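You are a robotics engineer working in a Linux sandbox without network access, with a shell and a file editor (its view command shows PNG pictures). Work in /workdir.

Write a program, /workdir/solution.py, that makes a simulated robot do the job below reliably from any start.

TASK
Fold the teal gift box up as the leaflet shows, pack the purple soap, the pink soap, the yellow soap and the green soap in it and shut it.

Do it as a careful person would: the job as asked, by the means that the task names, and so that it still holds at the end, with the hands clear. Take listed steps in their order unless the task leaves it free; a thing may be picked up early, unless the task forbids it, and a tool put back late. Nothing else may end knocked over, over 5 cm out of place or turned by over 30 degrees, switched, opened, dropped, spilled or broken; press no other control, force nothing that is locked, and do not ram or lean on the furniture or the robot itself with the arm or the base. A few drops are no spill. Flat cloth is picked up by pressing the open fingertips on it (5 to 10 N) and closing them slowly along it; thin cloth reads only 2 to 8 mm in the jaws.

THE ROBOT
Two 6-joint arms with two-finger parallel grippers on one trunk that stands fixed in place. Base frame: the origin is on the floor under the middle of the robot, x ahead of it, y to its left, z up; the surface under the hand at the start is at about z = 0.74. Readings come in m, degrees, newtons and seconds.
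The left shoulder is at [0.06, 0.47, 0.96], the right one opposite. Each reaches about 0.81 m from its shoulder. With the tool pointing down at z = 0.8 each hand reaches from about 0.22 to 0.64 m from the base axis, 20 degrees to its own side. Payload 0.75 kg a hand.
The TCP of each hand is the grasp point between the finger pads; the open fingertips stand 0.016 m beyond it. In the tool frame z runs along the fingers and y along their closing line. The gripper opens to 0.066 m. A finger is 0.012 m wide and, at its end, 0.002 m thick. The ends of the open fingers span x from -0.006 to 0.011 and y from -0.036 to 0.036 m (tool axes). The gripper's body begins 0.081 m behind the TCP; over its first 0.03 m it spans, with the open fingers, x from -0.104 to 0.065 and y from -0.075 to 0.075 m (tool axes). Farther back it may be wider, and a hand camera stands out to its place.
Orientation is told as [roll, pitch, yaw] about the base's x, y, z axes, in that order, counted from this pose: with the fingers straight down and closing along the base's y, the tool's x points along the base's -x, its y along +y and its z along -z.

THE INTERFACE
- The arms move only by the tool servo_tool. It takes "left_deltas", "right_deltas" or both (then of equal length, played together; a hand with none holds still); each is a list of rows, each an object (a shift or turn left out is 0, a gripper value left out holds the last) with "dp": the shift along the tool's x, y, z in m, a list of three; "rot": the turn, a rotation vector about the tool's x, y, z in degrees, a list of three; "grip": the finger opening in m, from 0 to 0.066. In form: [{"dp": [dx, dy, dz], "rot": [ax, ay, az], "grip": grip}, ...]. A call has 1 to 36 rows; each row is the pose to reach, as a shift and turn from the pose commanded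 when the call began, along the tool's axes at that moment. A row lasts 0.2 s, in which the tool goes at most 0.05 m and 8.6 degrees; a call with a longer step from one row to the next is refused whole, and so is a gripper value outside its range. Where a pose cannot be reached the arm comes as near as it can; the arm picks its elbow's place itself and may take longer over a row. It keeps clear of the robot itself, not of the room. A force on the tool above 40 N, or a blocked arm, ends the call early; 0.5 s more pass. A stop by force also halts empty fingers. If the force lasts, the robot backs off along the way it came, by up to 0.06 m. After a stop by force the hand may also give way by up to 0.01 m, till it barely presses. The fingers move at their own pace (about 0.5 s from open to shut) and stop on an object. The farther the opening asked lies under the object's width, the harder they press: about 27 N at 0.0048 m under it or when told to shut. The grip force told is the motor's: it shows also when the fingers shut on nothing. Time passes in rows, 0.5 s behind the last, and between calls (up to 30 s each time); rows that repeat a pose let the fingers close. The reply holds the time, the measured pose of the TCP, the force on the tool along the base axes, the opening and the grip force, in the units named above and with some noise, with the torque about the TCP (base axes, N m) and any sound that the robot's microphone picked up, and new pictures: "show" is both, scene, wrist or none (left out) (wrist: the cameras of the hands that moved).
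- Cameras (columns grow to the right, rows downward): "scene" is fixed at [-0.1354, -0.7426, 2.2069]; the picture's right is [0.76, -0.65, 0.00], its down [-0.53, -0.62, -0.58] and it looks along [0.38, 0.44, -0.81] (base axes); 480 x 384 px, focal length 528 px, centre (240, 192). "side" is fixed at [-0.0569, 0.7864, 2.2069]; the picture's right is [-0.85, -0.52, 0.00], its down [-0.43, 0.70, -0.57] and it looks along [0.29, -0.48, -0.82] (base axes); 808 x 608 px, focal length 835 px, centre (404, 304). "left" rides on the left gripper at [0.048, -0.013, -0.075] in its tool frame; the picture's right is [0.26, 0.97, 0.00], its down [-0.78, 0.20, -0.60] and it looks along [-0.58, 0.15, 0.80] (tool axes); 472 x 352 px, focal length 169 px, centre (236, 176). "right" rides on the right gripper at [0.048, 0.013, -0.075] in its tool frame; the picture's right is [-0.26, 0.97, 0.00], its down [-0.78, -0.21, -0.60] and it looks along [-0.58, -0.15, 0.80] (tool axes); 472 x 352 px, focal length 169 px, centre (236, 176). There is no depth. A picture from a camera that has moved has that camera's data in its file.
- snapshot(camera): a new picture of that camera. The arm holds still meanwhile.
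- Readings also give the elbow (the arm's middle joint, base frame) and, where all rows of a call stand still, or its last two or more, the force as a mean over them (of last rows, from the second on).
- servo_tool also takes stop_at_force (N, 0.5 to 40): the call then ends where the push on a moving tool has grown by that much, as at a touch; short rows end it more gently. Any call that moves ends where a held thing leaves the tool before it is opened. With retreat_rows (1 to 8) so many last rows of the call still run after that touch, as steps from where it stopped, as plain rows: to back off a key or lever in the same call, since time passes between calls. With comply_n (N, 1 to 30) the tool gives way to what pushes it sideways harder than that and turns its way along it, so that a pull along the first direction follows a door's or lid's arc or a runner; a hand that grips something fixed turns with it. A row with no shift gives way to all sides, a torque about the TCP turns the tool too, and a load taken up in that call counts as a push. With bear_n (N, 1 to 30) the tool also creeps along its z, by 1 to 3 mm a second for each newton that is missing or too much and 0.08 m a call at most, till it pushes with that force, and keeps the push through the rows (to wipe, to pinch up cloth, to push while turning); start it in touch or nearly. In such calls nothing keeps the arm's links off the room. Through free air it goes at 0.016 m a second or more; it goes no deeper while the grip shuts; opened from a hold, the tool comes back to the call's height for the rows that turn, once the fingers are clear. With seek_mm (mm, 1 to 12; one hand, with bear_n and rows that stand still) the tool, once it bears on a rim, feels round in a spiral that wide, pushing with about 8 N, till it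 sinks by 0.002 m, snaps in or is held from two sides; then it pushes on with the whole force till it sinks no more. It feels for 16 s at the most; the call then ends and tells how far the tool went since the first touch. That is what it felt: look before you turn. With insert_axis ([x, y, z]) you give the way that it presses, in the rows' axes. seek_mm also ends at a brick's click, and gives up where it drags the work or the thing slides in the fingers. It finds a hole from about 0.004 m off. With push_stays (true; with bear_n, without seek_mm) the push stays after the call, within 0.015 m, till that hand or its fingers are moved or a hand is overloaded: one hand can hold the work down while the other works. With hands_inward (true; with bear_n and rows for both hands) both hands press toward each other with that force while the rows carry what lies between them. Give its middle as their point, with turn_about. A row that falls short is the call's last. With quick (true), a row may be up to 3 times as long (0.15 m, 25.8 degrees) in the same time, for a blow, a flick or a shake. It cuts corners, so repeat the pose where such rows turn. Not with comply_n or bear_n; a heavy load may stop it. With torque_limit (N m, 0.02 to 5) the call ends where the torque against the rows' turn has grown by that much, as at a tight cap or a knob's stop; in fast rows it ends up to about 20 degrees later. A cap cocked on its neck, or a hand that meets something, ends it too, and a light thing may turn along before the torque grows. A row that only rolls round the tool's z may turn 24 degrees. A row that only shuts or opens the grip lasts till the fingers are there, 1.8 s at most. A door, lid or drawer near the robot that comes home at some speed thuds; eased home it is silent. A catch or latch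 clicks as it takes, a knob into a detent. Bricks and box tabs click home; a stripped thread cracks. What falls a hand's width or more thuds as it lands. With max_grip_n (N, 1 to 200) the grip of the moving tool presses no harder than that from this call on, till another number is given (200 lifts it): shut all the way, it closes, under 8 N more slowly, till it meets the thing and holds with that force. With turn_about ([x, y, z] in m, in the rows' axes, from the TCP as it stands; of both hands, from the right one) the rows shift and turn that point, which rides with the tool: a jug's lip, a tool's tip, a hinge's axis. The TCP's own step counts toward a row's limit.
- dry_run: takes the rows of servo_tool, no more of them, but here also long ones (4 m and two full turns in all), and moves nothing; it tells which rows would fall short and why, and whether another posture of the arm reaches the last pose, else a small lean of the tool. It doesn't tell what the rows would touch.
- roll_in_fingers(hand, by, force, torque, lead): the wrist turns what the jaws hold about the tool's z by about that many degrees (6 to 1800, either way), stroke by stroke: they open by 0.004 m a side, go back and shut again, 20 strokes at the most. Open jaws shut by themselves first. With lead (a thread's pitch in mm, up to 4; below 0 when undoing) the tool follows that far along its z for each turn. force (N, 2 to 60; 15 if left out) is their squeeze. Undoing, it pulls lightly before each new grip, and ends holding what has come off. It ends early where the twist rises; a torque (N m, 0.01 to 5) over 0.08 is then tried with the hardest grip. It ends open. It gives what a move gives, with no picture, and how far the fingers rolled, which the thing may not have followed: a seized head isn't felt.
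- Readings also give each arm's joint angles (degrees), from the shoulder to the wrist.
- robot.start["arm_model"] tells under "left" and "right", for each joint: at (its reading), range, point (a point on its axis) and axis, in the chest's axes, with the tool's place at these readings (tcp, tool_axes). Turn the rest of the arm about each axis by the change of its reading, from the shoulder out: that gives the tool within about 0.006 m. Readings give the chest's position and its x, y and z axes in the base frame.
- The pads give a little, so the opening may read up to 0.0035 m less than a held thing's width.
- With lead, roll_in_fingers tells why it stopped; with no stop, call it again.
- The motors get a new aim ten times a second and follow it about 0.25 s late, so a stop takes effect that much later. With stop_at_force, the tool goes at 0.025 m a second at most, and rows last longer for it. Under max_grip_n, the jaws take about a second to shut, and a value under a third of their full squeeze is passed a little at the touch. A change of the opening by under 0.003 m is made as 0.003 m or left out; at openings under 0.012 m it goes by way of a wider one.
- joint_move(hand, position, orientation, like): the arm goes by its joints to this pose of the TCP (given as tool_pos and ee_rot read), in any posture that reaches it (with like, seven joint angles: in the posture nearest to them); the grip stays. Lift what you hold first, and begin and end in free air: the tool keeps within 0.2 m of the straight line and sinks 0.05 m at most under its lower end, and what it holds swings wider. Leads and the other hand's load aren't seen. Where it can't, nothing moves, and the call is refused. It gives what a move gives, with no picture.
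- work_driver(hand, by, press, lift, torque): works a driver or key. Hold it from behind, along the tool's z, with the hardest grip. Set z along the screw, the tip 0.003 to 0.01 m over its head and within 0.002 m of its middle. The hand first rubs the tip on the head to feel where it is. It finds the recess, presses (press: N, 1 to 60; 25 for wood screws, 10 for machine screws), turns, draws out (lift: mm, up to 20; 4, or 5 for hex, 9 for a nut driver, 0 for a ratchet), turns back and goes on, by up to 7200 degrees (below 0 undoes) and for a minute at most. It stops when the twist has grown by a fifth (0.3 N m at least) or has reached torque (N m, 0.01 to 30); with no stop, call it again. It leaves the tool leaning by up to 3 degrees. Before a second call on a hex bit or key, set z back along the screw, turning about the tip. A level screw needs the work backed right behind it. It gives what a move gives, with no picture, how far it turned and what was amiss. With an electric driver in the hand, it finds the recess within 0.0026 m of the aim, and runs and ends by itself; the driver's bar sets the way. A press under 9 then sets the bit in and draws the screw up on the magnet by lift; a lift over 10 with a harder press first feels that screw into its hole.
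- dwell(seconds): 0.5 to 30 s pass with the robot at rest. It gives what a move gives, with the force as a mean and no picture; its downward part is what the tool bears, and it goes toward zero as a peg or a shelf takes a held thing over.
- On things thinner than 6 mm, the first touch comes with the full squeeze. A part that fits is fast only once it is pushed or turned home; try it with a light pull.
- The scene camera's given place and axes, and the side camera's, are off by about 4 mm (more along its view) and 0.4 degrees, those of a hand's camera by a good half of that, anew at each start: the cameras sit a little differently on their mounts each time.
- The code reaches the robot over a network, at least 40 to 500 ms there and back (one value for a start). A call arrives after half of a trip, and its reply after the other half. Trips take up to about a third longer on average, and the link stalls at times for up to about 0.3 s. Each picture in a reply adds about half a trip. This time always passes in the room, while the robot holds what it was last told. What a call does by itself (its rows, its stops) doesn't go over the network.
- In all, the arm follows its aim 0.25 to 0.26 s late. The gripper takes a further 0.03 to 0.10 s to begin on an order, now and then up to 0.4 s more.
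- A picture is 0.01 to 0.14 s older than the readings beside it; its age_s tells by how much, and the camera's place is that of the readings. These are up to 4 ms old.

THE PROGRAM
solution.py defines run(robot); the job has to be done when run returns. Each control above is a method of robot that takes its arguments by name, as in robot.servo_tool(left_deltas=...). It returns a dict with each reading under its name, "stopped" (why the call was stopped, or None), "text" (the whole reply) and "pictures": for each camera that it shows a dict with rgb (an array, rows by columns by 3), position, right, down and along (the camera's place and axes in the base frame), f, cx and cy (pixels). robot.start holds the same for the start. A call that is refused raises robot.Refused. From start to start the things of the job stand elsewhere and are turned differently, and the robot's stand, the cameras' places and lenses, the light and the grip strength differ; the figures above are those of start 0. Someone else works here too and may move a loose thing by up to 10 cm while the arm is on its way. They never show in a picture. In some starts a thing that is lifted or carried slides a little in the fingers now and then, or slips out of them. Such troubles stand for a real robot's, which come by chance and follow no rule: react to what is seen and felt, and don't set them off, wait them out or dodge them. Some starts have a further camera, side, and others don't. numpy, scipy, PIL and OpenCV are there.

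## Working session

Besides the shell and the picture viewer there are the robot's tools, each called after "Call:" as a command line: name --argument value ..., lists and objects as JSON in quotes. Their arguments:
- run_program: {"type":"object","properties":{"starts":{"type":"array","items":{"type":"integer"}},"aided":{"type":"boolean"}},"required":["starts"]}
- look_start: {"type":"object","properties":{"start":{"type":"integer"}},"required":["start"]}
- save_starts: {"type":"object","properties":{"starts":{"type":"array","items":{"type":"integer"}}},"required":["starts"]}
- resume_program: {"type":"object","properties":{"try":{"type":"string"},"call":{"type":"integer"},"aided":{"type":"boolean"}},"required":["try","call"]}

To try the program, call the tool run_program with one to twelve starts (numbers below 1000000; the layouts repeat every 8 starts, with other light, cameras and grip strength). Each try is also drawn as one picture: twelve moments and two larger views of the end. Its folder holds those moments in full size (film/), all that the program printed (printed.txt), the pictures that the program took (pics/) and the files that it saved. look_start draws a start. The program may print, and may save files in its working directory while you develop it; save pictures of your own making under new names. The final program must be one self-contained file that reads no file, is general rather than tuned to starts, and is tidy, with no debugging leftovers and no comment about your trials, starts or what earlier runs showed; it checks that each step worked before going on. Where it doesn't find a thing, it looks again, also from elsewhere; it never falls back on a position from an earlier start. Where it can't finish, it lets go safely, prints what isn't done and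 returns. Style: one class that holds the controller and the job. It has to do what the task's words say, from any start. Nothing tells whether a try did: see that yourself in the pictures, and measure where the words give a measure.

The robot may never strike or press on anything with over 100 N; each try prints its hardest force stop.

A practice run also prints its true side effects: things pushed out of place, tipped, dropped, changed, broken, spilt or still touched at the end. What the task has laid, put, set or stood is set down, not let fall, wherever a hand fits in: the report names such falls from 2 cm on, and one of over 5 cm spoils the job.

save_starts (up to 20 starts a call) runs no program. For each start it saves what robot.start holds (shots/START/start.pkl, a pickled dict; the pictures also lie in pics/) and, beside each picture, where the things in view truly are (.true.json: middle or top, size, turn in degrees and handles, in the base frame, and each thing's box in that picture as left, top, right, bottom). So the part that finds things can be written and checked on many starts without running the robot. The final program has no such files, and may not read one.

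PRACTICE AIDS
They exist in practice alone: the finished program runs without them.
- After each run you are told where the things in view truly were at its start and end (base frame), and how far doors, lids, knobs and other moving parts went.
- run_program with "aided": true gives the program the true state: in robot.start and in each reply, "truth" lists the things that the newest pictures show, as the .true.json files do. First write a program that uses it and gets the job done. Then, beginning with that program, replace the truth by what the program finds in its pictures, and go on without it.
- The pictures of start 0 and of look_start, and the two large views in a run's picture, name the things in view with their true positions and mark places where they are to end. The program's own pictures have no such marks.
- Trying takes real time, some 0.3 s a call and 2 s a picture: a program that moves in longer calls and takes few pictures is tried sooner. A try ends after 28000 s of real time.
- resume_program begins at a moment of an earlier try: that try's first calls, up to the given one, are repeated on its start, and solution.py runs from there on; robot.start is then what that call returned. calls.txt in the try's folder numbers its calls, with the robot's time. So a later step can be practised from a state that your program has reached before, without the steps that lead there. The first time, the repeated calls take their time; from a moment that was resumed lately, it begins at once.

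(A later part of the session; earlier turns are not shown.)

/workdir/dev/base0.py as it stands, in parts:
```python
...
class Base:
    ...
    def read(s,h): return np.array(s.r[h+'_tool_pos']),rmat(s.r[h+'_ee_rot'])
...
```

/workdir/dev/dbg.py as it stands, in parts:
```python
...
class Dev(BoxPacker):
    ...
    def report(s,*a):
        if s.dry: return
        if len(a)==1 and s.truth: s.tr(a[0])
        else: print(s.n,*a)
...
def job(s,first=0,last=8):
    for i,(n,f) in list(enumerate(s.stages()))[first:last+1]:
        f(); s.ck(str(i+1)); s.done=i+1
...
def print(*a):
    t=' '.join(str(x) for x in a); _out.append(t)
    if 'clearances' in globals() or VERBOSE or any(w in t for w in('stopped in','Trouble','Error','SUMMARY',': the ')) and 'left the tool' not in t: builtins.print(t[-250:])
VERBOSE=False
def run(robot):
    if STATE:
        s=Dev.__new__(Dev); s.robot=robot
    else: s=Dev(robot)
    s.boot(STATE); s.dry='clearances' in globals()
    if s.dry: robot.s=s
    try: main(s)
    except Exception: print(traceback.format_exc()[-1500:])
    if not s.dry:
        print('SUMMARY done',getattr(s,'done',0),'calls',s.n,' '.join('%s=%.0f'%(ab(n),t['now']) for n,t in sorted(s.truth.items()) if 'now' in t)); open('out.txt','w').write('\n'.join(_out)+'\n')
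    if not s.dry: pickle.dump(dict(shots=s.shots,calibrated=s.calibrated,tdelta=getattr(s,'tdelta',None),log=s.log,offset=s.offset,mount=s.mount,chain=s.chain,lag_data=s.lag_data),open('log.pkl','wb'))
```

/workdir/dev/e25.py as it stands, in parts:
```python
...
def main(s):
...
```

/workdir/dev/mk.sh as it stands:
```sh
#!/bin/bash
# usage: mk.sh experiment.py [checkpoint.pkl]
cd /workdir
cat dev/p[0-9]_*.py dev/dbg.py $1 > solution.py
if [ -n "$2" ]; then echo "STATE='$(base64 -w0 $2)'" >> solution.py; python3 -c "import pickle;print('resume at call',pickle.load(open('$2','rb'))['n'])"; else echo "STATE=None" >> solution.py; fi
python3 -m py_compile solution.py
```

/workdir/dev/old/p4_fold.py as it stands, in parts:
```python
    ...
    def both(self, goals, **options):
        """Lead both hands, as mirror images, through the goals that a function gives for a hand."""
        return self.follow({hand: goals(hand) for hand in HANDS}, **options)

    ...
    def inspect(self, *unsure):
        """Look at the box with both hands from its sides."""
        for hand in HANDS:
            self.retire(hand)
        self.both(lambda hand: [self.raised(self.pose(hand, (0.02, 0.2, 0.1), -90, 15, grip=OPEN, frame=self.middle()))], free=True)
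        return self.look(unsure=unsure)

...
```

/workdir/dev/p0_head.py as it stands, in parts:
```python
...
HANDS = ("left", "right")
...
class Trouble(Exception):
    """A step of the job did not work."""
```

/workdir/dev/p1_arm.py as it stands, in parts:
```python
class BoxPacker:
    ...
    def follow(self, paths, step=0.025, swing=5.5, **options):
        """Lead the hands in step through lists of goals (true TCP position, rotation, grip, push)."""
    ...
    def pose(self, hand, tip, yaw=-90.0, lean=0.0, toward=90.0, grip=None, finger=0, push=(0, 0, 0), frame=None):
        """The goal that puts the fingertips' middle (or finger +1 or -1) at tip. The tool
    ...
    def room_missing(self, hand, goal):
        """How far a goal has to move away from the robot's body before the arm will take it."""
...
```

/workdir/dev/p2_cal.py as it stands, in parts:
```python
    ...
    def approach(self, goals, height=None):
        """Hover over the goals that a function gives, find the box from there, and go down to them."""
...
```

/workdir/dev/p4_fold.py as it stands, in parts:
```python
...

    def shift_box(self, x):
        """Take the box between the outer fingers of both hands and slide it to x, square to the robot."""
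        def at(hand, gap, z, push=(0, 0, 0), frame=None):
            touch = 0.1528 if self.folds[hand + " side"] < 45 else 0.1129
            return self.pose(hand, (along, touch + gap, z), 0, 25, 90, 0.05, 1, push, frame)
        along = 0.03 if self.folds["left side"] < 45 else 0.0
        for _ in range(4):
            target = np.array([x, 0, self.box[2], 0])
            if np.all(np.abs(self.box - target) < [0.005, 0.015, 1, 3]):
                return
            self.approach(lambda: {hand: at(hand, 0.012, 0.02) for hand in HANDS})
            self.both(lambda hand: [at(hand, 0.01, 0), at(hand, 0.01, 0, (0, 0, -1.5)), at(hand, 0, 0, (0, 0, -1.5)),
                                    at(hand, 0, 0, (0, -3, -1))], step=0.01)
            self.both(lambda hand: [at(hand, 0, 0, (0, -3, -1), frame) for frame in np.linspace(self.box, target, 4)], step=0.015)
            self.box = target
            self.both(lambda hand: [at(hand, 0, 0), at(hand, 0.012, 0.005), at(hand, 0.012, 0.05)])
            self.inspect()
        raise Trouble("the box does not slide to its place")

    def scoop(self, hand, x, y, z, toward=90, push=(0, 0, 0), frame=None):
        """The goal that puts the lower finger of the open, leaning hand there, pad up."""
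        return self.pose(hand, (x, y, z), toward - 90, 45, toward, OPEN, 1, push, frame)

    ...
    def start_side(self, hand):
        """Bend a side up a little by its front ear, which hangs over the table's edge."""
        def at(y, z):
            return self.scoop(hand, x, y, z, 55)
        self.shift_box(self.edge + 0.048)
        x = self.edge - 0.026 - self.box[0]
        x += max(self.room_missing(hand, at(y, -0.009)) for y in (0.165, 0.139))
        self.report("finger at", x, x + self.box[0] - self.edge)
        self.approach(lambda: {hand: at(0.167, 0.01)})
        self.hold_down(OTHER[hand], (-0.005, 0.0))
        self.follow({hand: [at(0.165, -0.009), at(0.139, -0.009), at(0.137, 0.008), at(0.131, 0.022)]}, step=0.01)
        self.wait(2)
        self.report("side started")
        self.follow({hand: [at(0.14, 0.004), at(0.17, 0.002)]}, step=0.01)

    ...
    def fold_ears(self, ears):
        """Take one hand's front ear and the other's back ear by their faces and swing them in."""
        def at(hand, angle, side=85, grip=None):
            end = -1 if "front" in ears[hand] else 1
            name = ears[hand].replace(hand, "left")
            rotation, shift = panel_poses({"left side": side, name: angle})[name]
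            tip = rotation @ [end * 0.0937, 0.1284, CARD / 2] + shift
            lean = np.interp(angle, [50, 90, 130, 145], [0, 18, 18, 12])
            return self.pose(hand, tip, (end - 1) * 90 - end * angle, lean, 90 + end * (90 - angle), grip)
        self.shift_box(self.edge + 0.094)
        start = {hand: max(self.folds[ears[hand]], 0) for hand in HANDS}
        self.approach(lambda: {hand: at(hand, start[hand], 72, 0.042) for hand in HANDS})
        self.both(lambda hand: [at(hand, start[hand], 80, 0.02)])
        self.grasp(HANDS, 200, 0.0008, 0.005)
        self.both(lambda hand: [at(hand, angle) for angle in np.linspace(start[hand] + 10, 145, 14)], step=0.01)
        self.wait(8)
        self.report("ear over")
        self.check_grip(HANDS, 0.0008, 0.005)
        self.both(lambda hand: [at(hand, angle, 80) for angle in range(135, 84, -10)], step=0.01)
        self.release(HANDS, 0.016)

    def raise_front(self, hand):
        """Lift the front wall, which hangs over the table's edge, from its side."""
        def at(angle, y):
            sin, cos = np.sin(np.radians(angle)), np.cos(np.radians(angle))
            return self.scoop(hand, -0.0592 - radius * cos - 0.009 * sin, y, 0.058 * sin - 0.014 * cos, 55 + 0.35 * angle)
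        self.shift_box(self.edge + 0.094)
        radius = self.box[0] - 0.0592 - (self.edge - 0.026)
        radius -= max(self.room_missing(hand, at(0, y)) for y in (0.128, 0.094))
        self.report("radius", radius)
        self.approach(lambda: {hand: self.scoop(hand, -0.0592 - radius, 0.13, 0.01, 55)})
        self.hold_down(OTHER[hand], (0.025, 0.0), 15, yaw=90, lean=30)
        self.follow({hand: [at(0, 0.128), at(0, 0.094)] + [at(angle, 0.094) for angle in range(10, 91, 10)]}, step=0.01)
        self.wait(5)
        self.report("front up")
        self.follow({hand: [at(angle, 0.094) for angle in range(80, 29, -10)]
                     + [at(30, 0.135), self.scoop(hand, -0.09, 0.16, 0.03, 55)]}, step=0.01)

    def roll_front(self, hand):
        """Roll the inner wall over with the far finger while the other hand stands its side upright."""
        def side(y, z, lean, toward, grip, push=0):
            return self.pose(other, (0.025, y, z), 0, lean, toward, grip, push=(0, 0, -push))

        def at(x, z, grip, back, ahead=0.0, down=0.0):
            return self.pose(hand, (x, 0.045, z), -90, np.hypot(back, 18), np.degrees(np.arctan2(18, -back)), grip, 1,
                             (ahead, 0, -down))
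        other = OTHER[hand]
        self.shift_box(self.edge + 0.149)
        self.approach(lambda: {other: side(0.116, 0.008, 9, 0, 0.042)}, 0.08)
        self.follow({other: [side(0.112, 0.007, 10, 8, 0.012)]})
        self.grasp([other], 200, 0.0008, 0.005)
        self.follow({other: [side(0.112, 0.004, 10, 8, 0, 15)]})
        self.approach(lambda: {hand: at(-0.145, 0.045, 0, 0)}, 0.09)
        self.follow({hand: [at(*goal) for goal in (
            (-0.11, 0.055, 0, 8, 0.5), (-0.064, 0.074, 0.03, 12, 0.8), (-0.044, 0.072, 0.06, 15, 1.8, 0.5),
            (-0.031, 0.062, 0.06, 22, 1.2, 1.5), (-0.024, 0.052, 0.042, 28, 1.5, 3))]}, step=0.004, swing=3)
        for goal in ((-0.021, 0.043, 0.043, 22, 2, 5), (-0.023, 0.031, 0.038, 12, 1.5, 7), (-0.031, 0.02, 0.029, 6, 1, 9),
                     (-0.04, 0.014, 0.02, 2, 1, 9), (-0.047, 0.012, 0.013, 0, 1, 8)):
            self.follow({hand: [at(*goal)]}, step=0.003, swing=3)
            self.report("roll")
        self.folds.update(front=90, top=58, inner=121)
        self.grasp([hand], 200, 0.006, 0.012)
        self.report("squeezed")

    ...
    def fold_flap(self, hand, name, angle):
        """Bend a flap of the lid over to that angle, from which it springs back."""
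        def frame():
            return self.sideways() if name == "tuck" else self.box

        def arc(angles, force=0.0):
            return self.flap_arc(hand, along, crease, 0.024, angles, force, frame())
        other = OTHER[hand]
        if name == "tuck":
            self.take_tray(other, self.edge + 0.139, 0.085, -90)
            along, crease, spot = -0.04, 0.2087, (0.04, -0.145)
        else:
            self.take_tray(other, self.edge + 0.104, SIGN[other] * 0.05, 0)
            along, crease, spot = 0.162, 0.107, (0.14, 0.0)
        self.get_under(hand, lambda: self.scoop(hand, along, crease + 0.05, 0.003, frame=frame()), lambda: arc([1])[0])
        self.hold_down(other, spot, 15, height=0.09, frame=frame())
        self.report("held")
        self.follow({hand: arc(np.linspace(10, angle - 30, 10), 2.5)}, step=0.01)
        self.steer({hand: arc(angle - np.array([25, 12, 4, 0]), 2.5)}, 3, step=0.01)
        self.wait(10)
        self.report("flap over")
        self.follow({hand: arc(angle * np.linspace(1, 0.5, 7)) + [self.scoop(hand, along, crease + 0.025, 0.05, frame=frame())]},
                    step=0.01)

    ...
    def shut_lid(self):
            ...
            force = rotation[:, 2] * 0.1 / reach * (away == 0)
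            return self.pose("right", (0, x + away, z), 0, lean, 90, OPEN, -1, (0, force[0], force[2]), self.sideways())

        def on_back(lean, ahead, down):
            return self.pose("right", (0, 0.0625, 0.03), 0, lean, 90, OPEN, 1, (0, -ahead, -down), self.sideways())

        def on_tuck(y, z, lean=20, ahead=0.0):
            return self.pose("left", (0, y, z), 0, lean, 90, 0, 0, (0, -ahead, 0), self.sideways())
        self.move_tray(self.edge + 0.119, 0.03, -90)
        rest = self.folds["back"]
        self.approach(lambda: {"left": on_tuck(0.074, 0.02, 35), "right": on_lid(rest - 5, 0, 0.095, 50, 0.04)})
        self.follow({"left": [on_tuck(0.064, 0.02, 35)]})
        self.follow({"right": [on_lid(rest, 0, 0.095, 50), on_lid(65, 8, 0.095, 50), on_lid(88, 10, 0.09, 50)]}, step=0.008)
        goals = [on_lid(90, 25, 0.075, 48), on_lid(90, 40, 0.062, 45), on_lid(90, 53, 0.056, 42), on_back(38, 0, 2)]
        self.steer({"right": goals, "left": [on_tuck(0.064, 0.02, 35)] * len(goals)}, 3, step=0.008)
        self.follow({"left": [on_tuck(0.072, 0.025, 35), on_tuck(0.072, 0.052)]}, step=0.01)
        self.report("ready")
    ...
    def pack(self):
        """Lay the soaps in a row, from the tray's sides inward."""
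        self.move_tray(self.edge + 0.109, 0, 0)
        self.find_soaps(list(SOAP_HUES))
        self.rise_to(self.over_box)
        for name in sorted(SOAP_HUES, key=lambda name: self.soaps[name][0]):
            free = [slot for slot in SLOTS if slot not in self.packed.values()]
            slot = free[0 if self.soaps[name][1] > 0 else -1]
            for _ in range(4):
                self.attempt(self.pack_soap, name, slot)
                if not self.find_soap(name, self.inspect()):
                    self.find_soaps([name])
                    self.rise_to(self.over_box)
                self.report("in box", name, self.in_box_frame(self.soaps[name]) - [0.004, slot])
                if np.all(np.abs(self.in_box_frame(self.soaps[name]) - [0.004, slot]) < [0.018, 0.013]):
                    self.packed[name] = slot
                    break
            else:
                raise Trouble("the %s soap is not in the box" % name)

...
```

View /tmp/v.png

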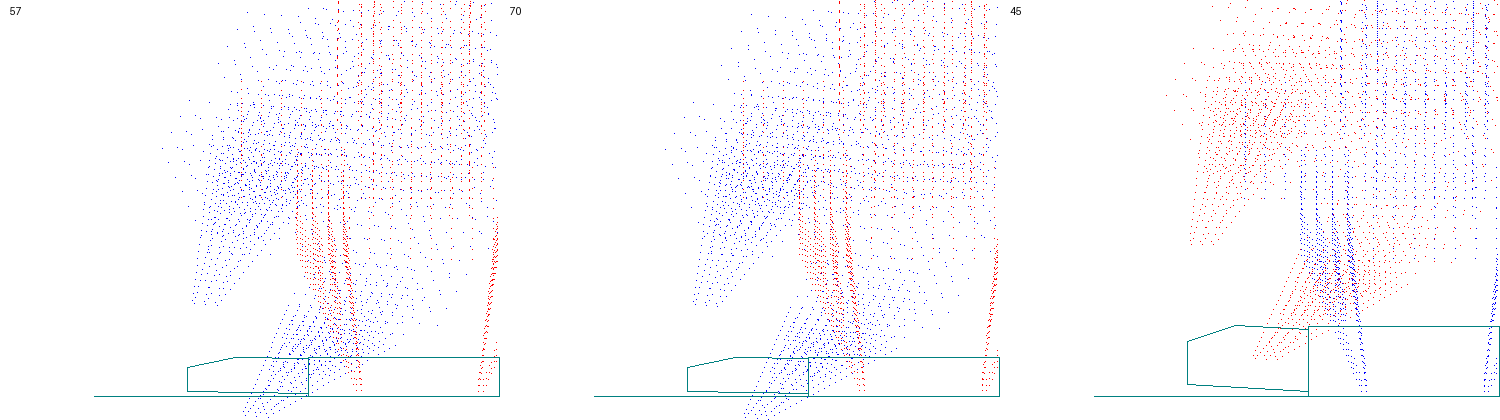

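```bash
cd /workdir && python3 - <<'EOF'
p='dev/p4_fold.py'; s=open(p).read()
a=s.index("    def shift_box"); b=s.index("    def scoop")
s=s[:a]+'''    def shift_box(self, x, short=0.006, over=0.006):
        """Take the box between the outer fingers of both hands and slide it, square to the robot,
        to that distance from the table's edge, unless it is there within these margins."""
        def at(hand, z, push=(0, 0, 0), touch=True, frame=None):
            side = np.radians(self.folds[hand + " side"])
            y = 0.1129 + (max(0.04 * np.cos(side) - 0.026 * np.sin(side), 0) if touch else 0.04 * np.cos(side) + 0.011)
            return self.pose(hand, (along, y, z), 0, 25, 90, 0.05, 1, push, frame)
        along = 0.03 if self.folds["left side"] < 45 else 0.0
        target = np.array([self.edge + x, 0, self.box[2], 0])
        aim = target.copy()
        for attempt in range(5):
            error = self.box - target
            if -short < error[0] < over and abs(error[1]) < 0.025 and abs(error[3]) < 3:
                return
            aim -= np.clip(error, -0.008, 0.008) * [attempt > 0, 0, 0, 0]
            self.approach(lambda: {hand: at(hand, 0.02, touch=False) for hand in HANDS})
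            self.both(lambda hand: [at(hand, 0.001, touch=False), at(hand, 0, (0, 0, -1.5), False), at(hand, 0, (0, 0, -1.5)),
                                    at(hand, 0, (0, -3, -1))], step=0.008)
            self.both(lambda hand: [at(hand, 0, (0, -3, -1), frame=frame) for frame in np.linspace(self.box, aim, 4)],
                      step=0.015, hold=2)
            self.box = aim.copy()
            self.both(lambda hand: [at(hand, 0), at(hand, 0.005, touch=False), at(hand, 0.05, touch=False)])
            self.inspect()
        raise Trouble("the box does not slide to its place")

'''+s[b:]
s=s.replace('''        self.shift_box(self.edge + 0.048)
        x = self.edge - 0.026 - self.box[0]
        x += max(self.room_missing(hand, at(y, -0.009)) for y in (0.165, 0.139))
        self.report("finger at", x, x + self.box[0] - self.edge)
''','''        self.shift_box(0.045, 0.005, 0.007)
        x = self.edge - 0.034 - self.box[0]
        missing = max(self.room_missing(hand, at(y, -0.009)) for y in (0.165, 0.139))
        x, low = x + missing, np.interp(missing, [0.005, 0.015], [-0.009, -0.005])
        self.report("finger at", x, missing)
''')
s=s.replace("[at(0.165, -0.009), at(0.139, -0.009), at(0.137, 0.008), at(0.131, 0.022)]}, step=0.01)","[at(0.165, low), at(0.141, low), at(0.137, 0.008), at(0.131, 0.022)]}, step=0.005)")
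s=s.replace('''        self.shift_box(self.edge + 0.048)
        self.approach(lambda: {hand: self.scoop(hand, 0, 0.167''','''        self.shift_box(0.05, 0.012, 0.1)
        self.approach(lambda: {hand: self.scoop(hand, 0, 0.167''')
s=s.replace('''        self.shift_box(self.edge + 0.094)
        start =''','''        self.shift_box(0.086, 0.012, 0.03)
        start =''')
s=s.replace('''            return self.scoop(hand, -0.0592 - radius * cos - 0.009 * sin, y, 0.058 * sin - 0.014 * cos, 55 + 0.35 * angle)
        self.shift_box(self.edge + 0.094)
        radius = self.box[0] - 0.0592 - (self.edge - 0.026)
        radius -= max(self.room_missing(hand, at(0, y)) for y in (0.128, 0.094))
        self.report("radius", radius)
''','''            return self.scoop(hand, -0.0592 - radius * cos - 0.009 * sin, y, 0.058 * sin + low * cos, 55 + 0.35 * angle)
        self.shift_box(0.086)
        radius, low = self.box[0] - 0.0592 - (self.edge - 0.034), -0.01
        missing = max(self.room_missing(hand, at(0, y)) for y in (0.128, 0.094))
        radius, low = radius - missing, np.interp(missing, [0.003, 0.015], [-0.01, -0.005])
        self.report("radius", radius, missing)
''')
s=s.replace('''        self.follow({hand: [at(0, 0.128), at(0, 0.094)] + [at(angle, 0.094) for angle in range(10, 91, 10)]}, step=0.01)
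''','''        self.follow({hand: [at(0, 0.128), at(0, 0.1), at(10, 0.094)]}, step=0.005, hold=0)
        self.follow({hand: [at(angle, 0.094) for angle in range(20, 91, 10)]}, step=0.01)
''')
s=s.replace("self.shift_box(self.edge + 0.149)","self.shift_box(0.143, 0.015, 0.02)")
s=s.replace("self.edge + 0.139","self.edge + 0.135").replace("self.edge + 0.104","self.edge + 0.1").replace("self.edge + 0.119","self.edge + 0.115").replace("self.edge + 0.109","self.edge + 0.105")
open(p,'w').write(s)
p='dev/dbg.py'; s=open(p).read()
s=s.replace("    except Exception: print(traceback.format_exc()[-1500:])","    except Trouble as t: print('Trouble',t)\n    except Exception: print(traceback.format_exc()[-1500:])")
s=s.replace("any(w in t for w in('stopped in','Trouble','Error','SUMMARY',': the ')) and 'left the tool' not in t: builtins.print(t[-250:])","any(w in t for w in('Trouble','Error','SUMMARY',': the ')) and not t.startswith('  >'): builtins.print(t[-300:] if 'Error' in t else t[:150])")
open(p,'w').write(s)
EOF
printf 'def main(s):\n    job(s,FIRST)\nFIRST=1\n' > dev/from.py; cat > dev/from.sh <<'EOF'
#!/bin/bash
# from.sh RUN K : build for resuming after stage K of that run
cd /workdir; printf "def main(s):\n    job(s,$2,${3:-8})\n" > dev/from.py; dev/mk.sh dev/from.py runs/$1*/ck_$2.pkl
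EOF
chmod +x dev/from.sh; dev/from.sh 057 1
```

```text
resume at call 28
```

Call:
resume_program --try "057_start4" --call 28 --aided true

```text
start 4: the program ran to its end; ended at 170 s after 44 calls; force stops 4, the hardest at 40 N; side effects: none; picture: runs/058_start4/film.png
truly, at the start (base frame, m): teal gift box middle [0.387, 0.028, 0.741], turned -59.0 degrees; purple soap middle [0.434, 0.323, 0.749], turned -83.0 degrees; teal gift box inside top [0.388, 0.029, 0.743], turned -59.0 degrees; pink soap middle [0.551, 0.316, 0.749], turned -103.0 degrees; yellow soap middle [0.508, -0.168, 0.749], turned -112.0 degrees; green soap middle [0.603, -0.264, 0.749], turned -54.0 degrees; teal gift box right front ear middle [0.386, -0.127, 0.741], turned to 0.0 degrees (shut 90.0, open 0.0); teal gift box front wall middle [0.319, -0.014, 0.741], turned to -0.0 degrees (shut 90.0, open 0.0); teal gift box wall top middle [0.298, -0.026, 0.741], turned to -0.0 degrees (shut 90.0, open 0.0); teal gift box inner wall middle [0.278, -0.038, 0.741], turned to -0.0 degrees (shut 90.0, open 0.0); teal gift box right side middle [0.456, -0.085, 0.741], turned to 0.0 degrees (shut 90.0, open 0.0); teal gift box right back ear middle [0.523, -0.043, 0.741], turned to 0.0 degrees (shut 90.0, open 0.0); teal gift box back wall middle [0.455, 0.07, 0.741], turned to -0.0 degrees (shut 90.0, open 0.0); teal gift box left side middle [0.318, 0.141, 0.741], turned to 0.0 degrees (shut 90.0, open 0.0); teal gift box left back ear middle [0.385, 0.182, 0.741], turned to 0.0 degrees (shut 90.0, open 0.0); teal gift box left front ear middle [0.249, 0.098, 0.741], turned to -0.0 degrees (shut 90.0, open 0.0)
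truly, at the end (base frame, m): teal gift box middle [0.386, 0.029, 0.742], turned -59.0 degrees; purple soap middle [0.434, 0.323, 0.749], turned -83.0 degrees; teal gift box inside top [0.388, 0.03, 0.743], turned -59.0 degrees; pink soap middle [0.551, 0.316, 0.749], turned -103.0 degrees; yellow soap middle [0.5, -0.242, 0.749], turned -90.0 degrees; green soap middle [0.603, -0.264, 0.749], turned -54.0 degrees; teal gift box left back ear middle [0.385, 0.183, 0.742], turned to 0.0 degrees (shut 90.0, open 0.0); teal gift box right front ear middle [0.386, -0.126, 0.741], turned to 0.0 degrees (shut 90.0, open 0.0); teal gift box left side middle [0.317, 0.142, 0.742], turned to 0.0 degrees (shut 90.0, open 0.0); teal gift box left lid wing middle [0.456, 0.215, 0.742], turned to 0.0 degrees (shut 90.0, open 0.0); teal gift box right side middle [0.455, -0.084, 0.741], turned to -0.0 degrees (shut 90.0, open 0.0); teal gift box back wall middle [0.454, 0.071, 0.742], turned to 0.0 degrees (shut 90.0, open 0.0); teal gift box left front ear middle [0.248, 0.099, 0.741], turned to 0.0 degrees (shut 90.0, open 0.0); teal gift box lid middle [0.518, 0.109, 0.742], turned to -0.0 degrees (shut 90.0, open 0.0); teal gift box wall top middle [0.298, -0.025, 0.741], turned to 0.0 degrees (shut 90.0, open 0.0); teal gift box inner wall middle [0.278, -0.037, 0.741], turned to 0.0 degrees (shut 90.0, open 0.0)
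truly, parts that move: teal gift box right front ear turns from 90 (shut) to 0 (open) degrees: 0 at the start, 0 to 0 on the way, 0 at the end; teal gift box front wall turns from 90 (shut) to 0 (open) degrees: -0 at the start, -0 to -0 on the way, 0 at the end; teal gift box wall top turns from 90 (shut) to 0 (open) degrees: -0 at the start, -0 to -0 on the way, 0 at the end; teal gift box inner wall turns from 90 (shut) to 0 (open) degrees: -0 at the start, -0 to -0 on the way, 0 at the end; teal gift box right side turns from 90 (shut) to 0 (open) degrees: 0 at the start, 0 to 0 on the way, -0 at the end; teal gift box right back ear turns from 90 (shut) to 0 (open) degrees: 0 at the start, 0 to 0 on the way, 0 at the end; teal gift box back wall turns from 90 (shut) to 0 (open) degrees: -0 at the start, -0 to -0 on the way, 0 at the end; teal gift box left side turns from 90 (shut) to 0 (open) degrees: 0 at the start, 0 to 0 on the way, 0 at the end
start_side: the arm was stopped: stopped in row 7 (left hand): the force on the tool passed its limit at 40 N (the readings are from after the stop); 
start_side: the arm was stopped: stopped in row 8 (left hand): the force on the tool passed its limit at 40 N (the readings are from after the stop); 
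start_side: the arm was stopped: stopped in row 7 (left hand): the force on the tool passed its limit at 40 N (the readings are from after the stop); 
start_side: the arm was stopped: stopped in row 8 (left hand): the force on the tool passed its limit at 40 N (the readings are from after the stop); 
Trouble the left side and the left front ear does not stay folded
SUMMARY done 0 calls 72 back=0 front=0 inner=0 lbe=0 lfe=0 ls=0 lw=0 lid=-0 rbe=0 rfe=0 rs=-0 rw=0 top=0 tuck=0
```

```bash
cd /workdir; cut -c1-150 runs/058_start4/out.txt | grep -v "steer\|app:" | head -120
```

```text
  > 33 stopped in row 7 (left hand): the force on the tool passed its limit at 40 N (the readings are from after the stop); the commanded pose is now 
start_side: the arm was stopped: stopped in row 7 (left hand): the force on the tool passed its limit at 40 N (the readings are from after the stop); 
39 ins:fold a0.99 n459 mv [1 0 0] err [ 0.6 -0.  -0.2] ls=1~1(0.0) lfe=1~1(-0.0)
  > 44 stopped in row 8 (left hand): the force on the tool passed its limit at 40 N (the readings are from after the stop); the commanded pose is now 
start_side: the arm was stopped: stopped in row 8 (left hand): the force on the tool passed its limit at 40 N (the readings are from after the stop); 
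50 ins:fold a0.99 n463 mv [0 1 0] err [ 0.9  0.  -0.2] ls=1~1(0.0) lfe=1~1(0.0)
  > 55 stopped in row 7 (left hand): the force on the tool passed its limit at 40 N (the readings are from after the stop); the commanded pose is now 
start_side: the arm was stopped: stopped in row 7 (left hand): the force on the tool passed its limit at 40 N (the readings are from after the stop); 
61 ins:fold a0.99 n462 mv [1 0 0] err [ 0.5 -0.1 -0.1] ls=1~1(0.0) lfe=1~1(0.0)
  > 66 stopped in row 8 (left hand): the force on the tool passed its limit at 40 N (the readings are from after the stop); the commanded pose is now 
start_side: the arm was stopped: stopped in row 8 (left hand): the force on the tool passed its limit at 40 N (the readings are from after the stop); 
72 ins:fold a0.99 n462 mv [1 0 0] err [ 0.8  0.  -0.2] ls=1~1(0.0) lfe=1~1(0.0)
Trouble the left side and the left front ear does not stay folded
SUMMARY done 0 calls 72 back=0 front=0 inner=0 lbe=0 lfe=0 ls=0 lw=0 lid=-0 rbe=0 rfe=0 rs=-0 rw=0 top=0 tuck=0
```

```bash
cd /workdir && ls dev runs | head -150
```

```text
dev:
base0.py
calan.py
calfit.py
dbg.py
dry.py
e1.py
e10.py
e11.py
e12.py
e13.py
e13a.py
e14.py
e15.py
e16.py
e17.py
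e18.py
e19.py
e2.py
e20.py
e21.py
e22.py
e23.py
e24.py
e25.py
e3.py
e4.py
e5.py
e6.py
e7.py
e8.py
e8a.py
e9.py
fing.py
fingba.py
from.py
from.sh
full.py
geo.py
kin.py
lagv.py
lg.py
mk.sh
model.py
old
old_p2_cal.txt
p0_head.py
p1_arm.py
p2_cal.py
p4_fold.py
q.py
sec.py
stiff.py
stiff2.py
stiff3.py
topv.py
v.py

runs:
002_start2
003_start5
004_start5
005_start5
006_start5
007_start5
008_start5
009_start5
010_start5
011_start5
012_start5
013_start5
014_start5
015_start5
016_start5
017_start5
018_start5
019_start5
020_start5
021_start5
022_start5
023_start5
024_start5
025_start5
026_start5
027_start5
028_start5
029_start5
030_start5
031_start5
032_start5
033_start5
034_start5
035_start5
036_start5
037_start5
038_start5
039_start5
040_start5
041_start5
042_start5
043_start5
044_start5
045_start5
046_start5
047_start5
048_start5
049_start5
050_start5
051_start5
052_start5
053_start5
054_start5
055_start4
056_start4
057_start4
058_start4
```

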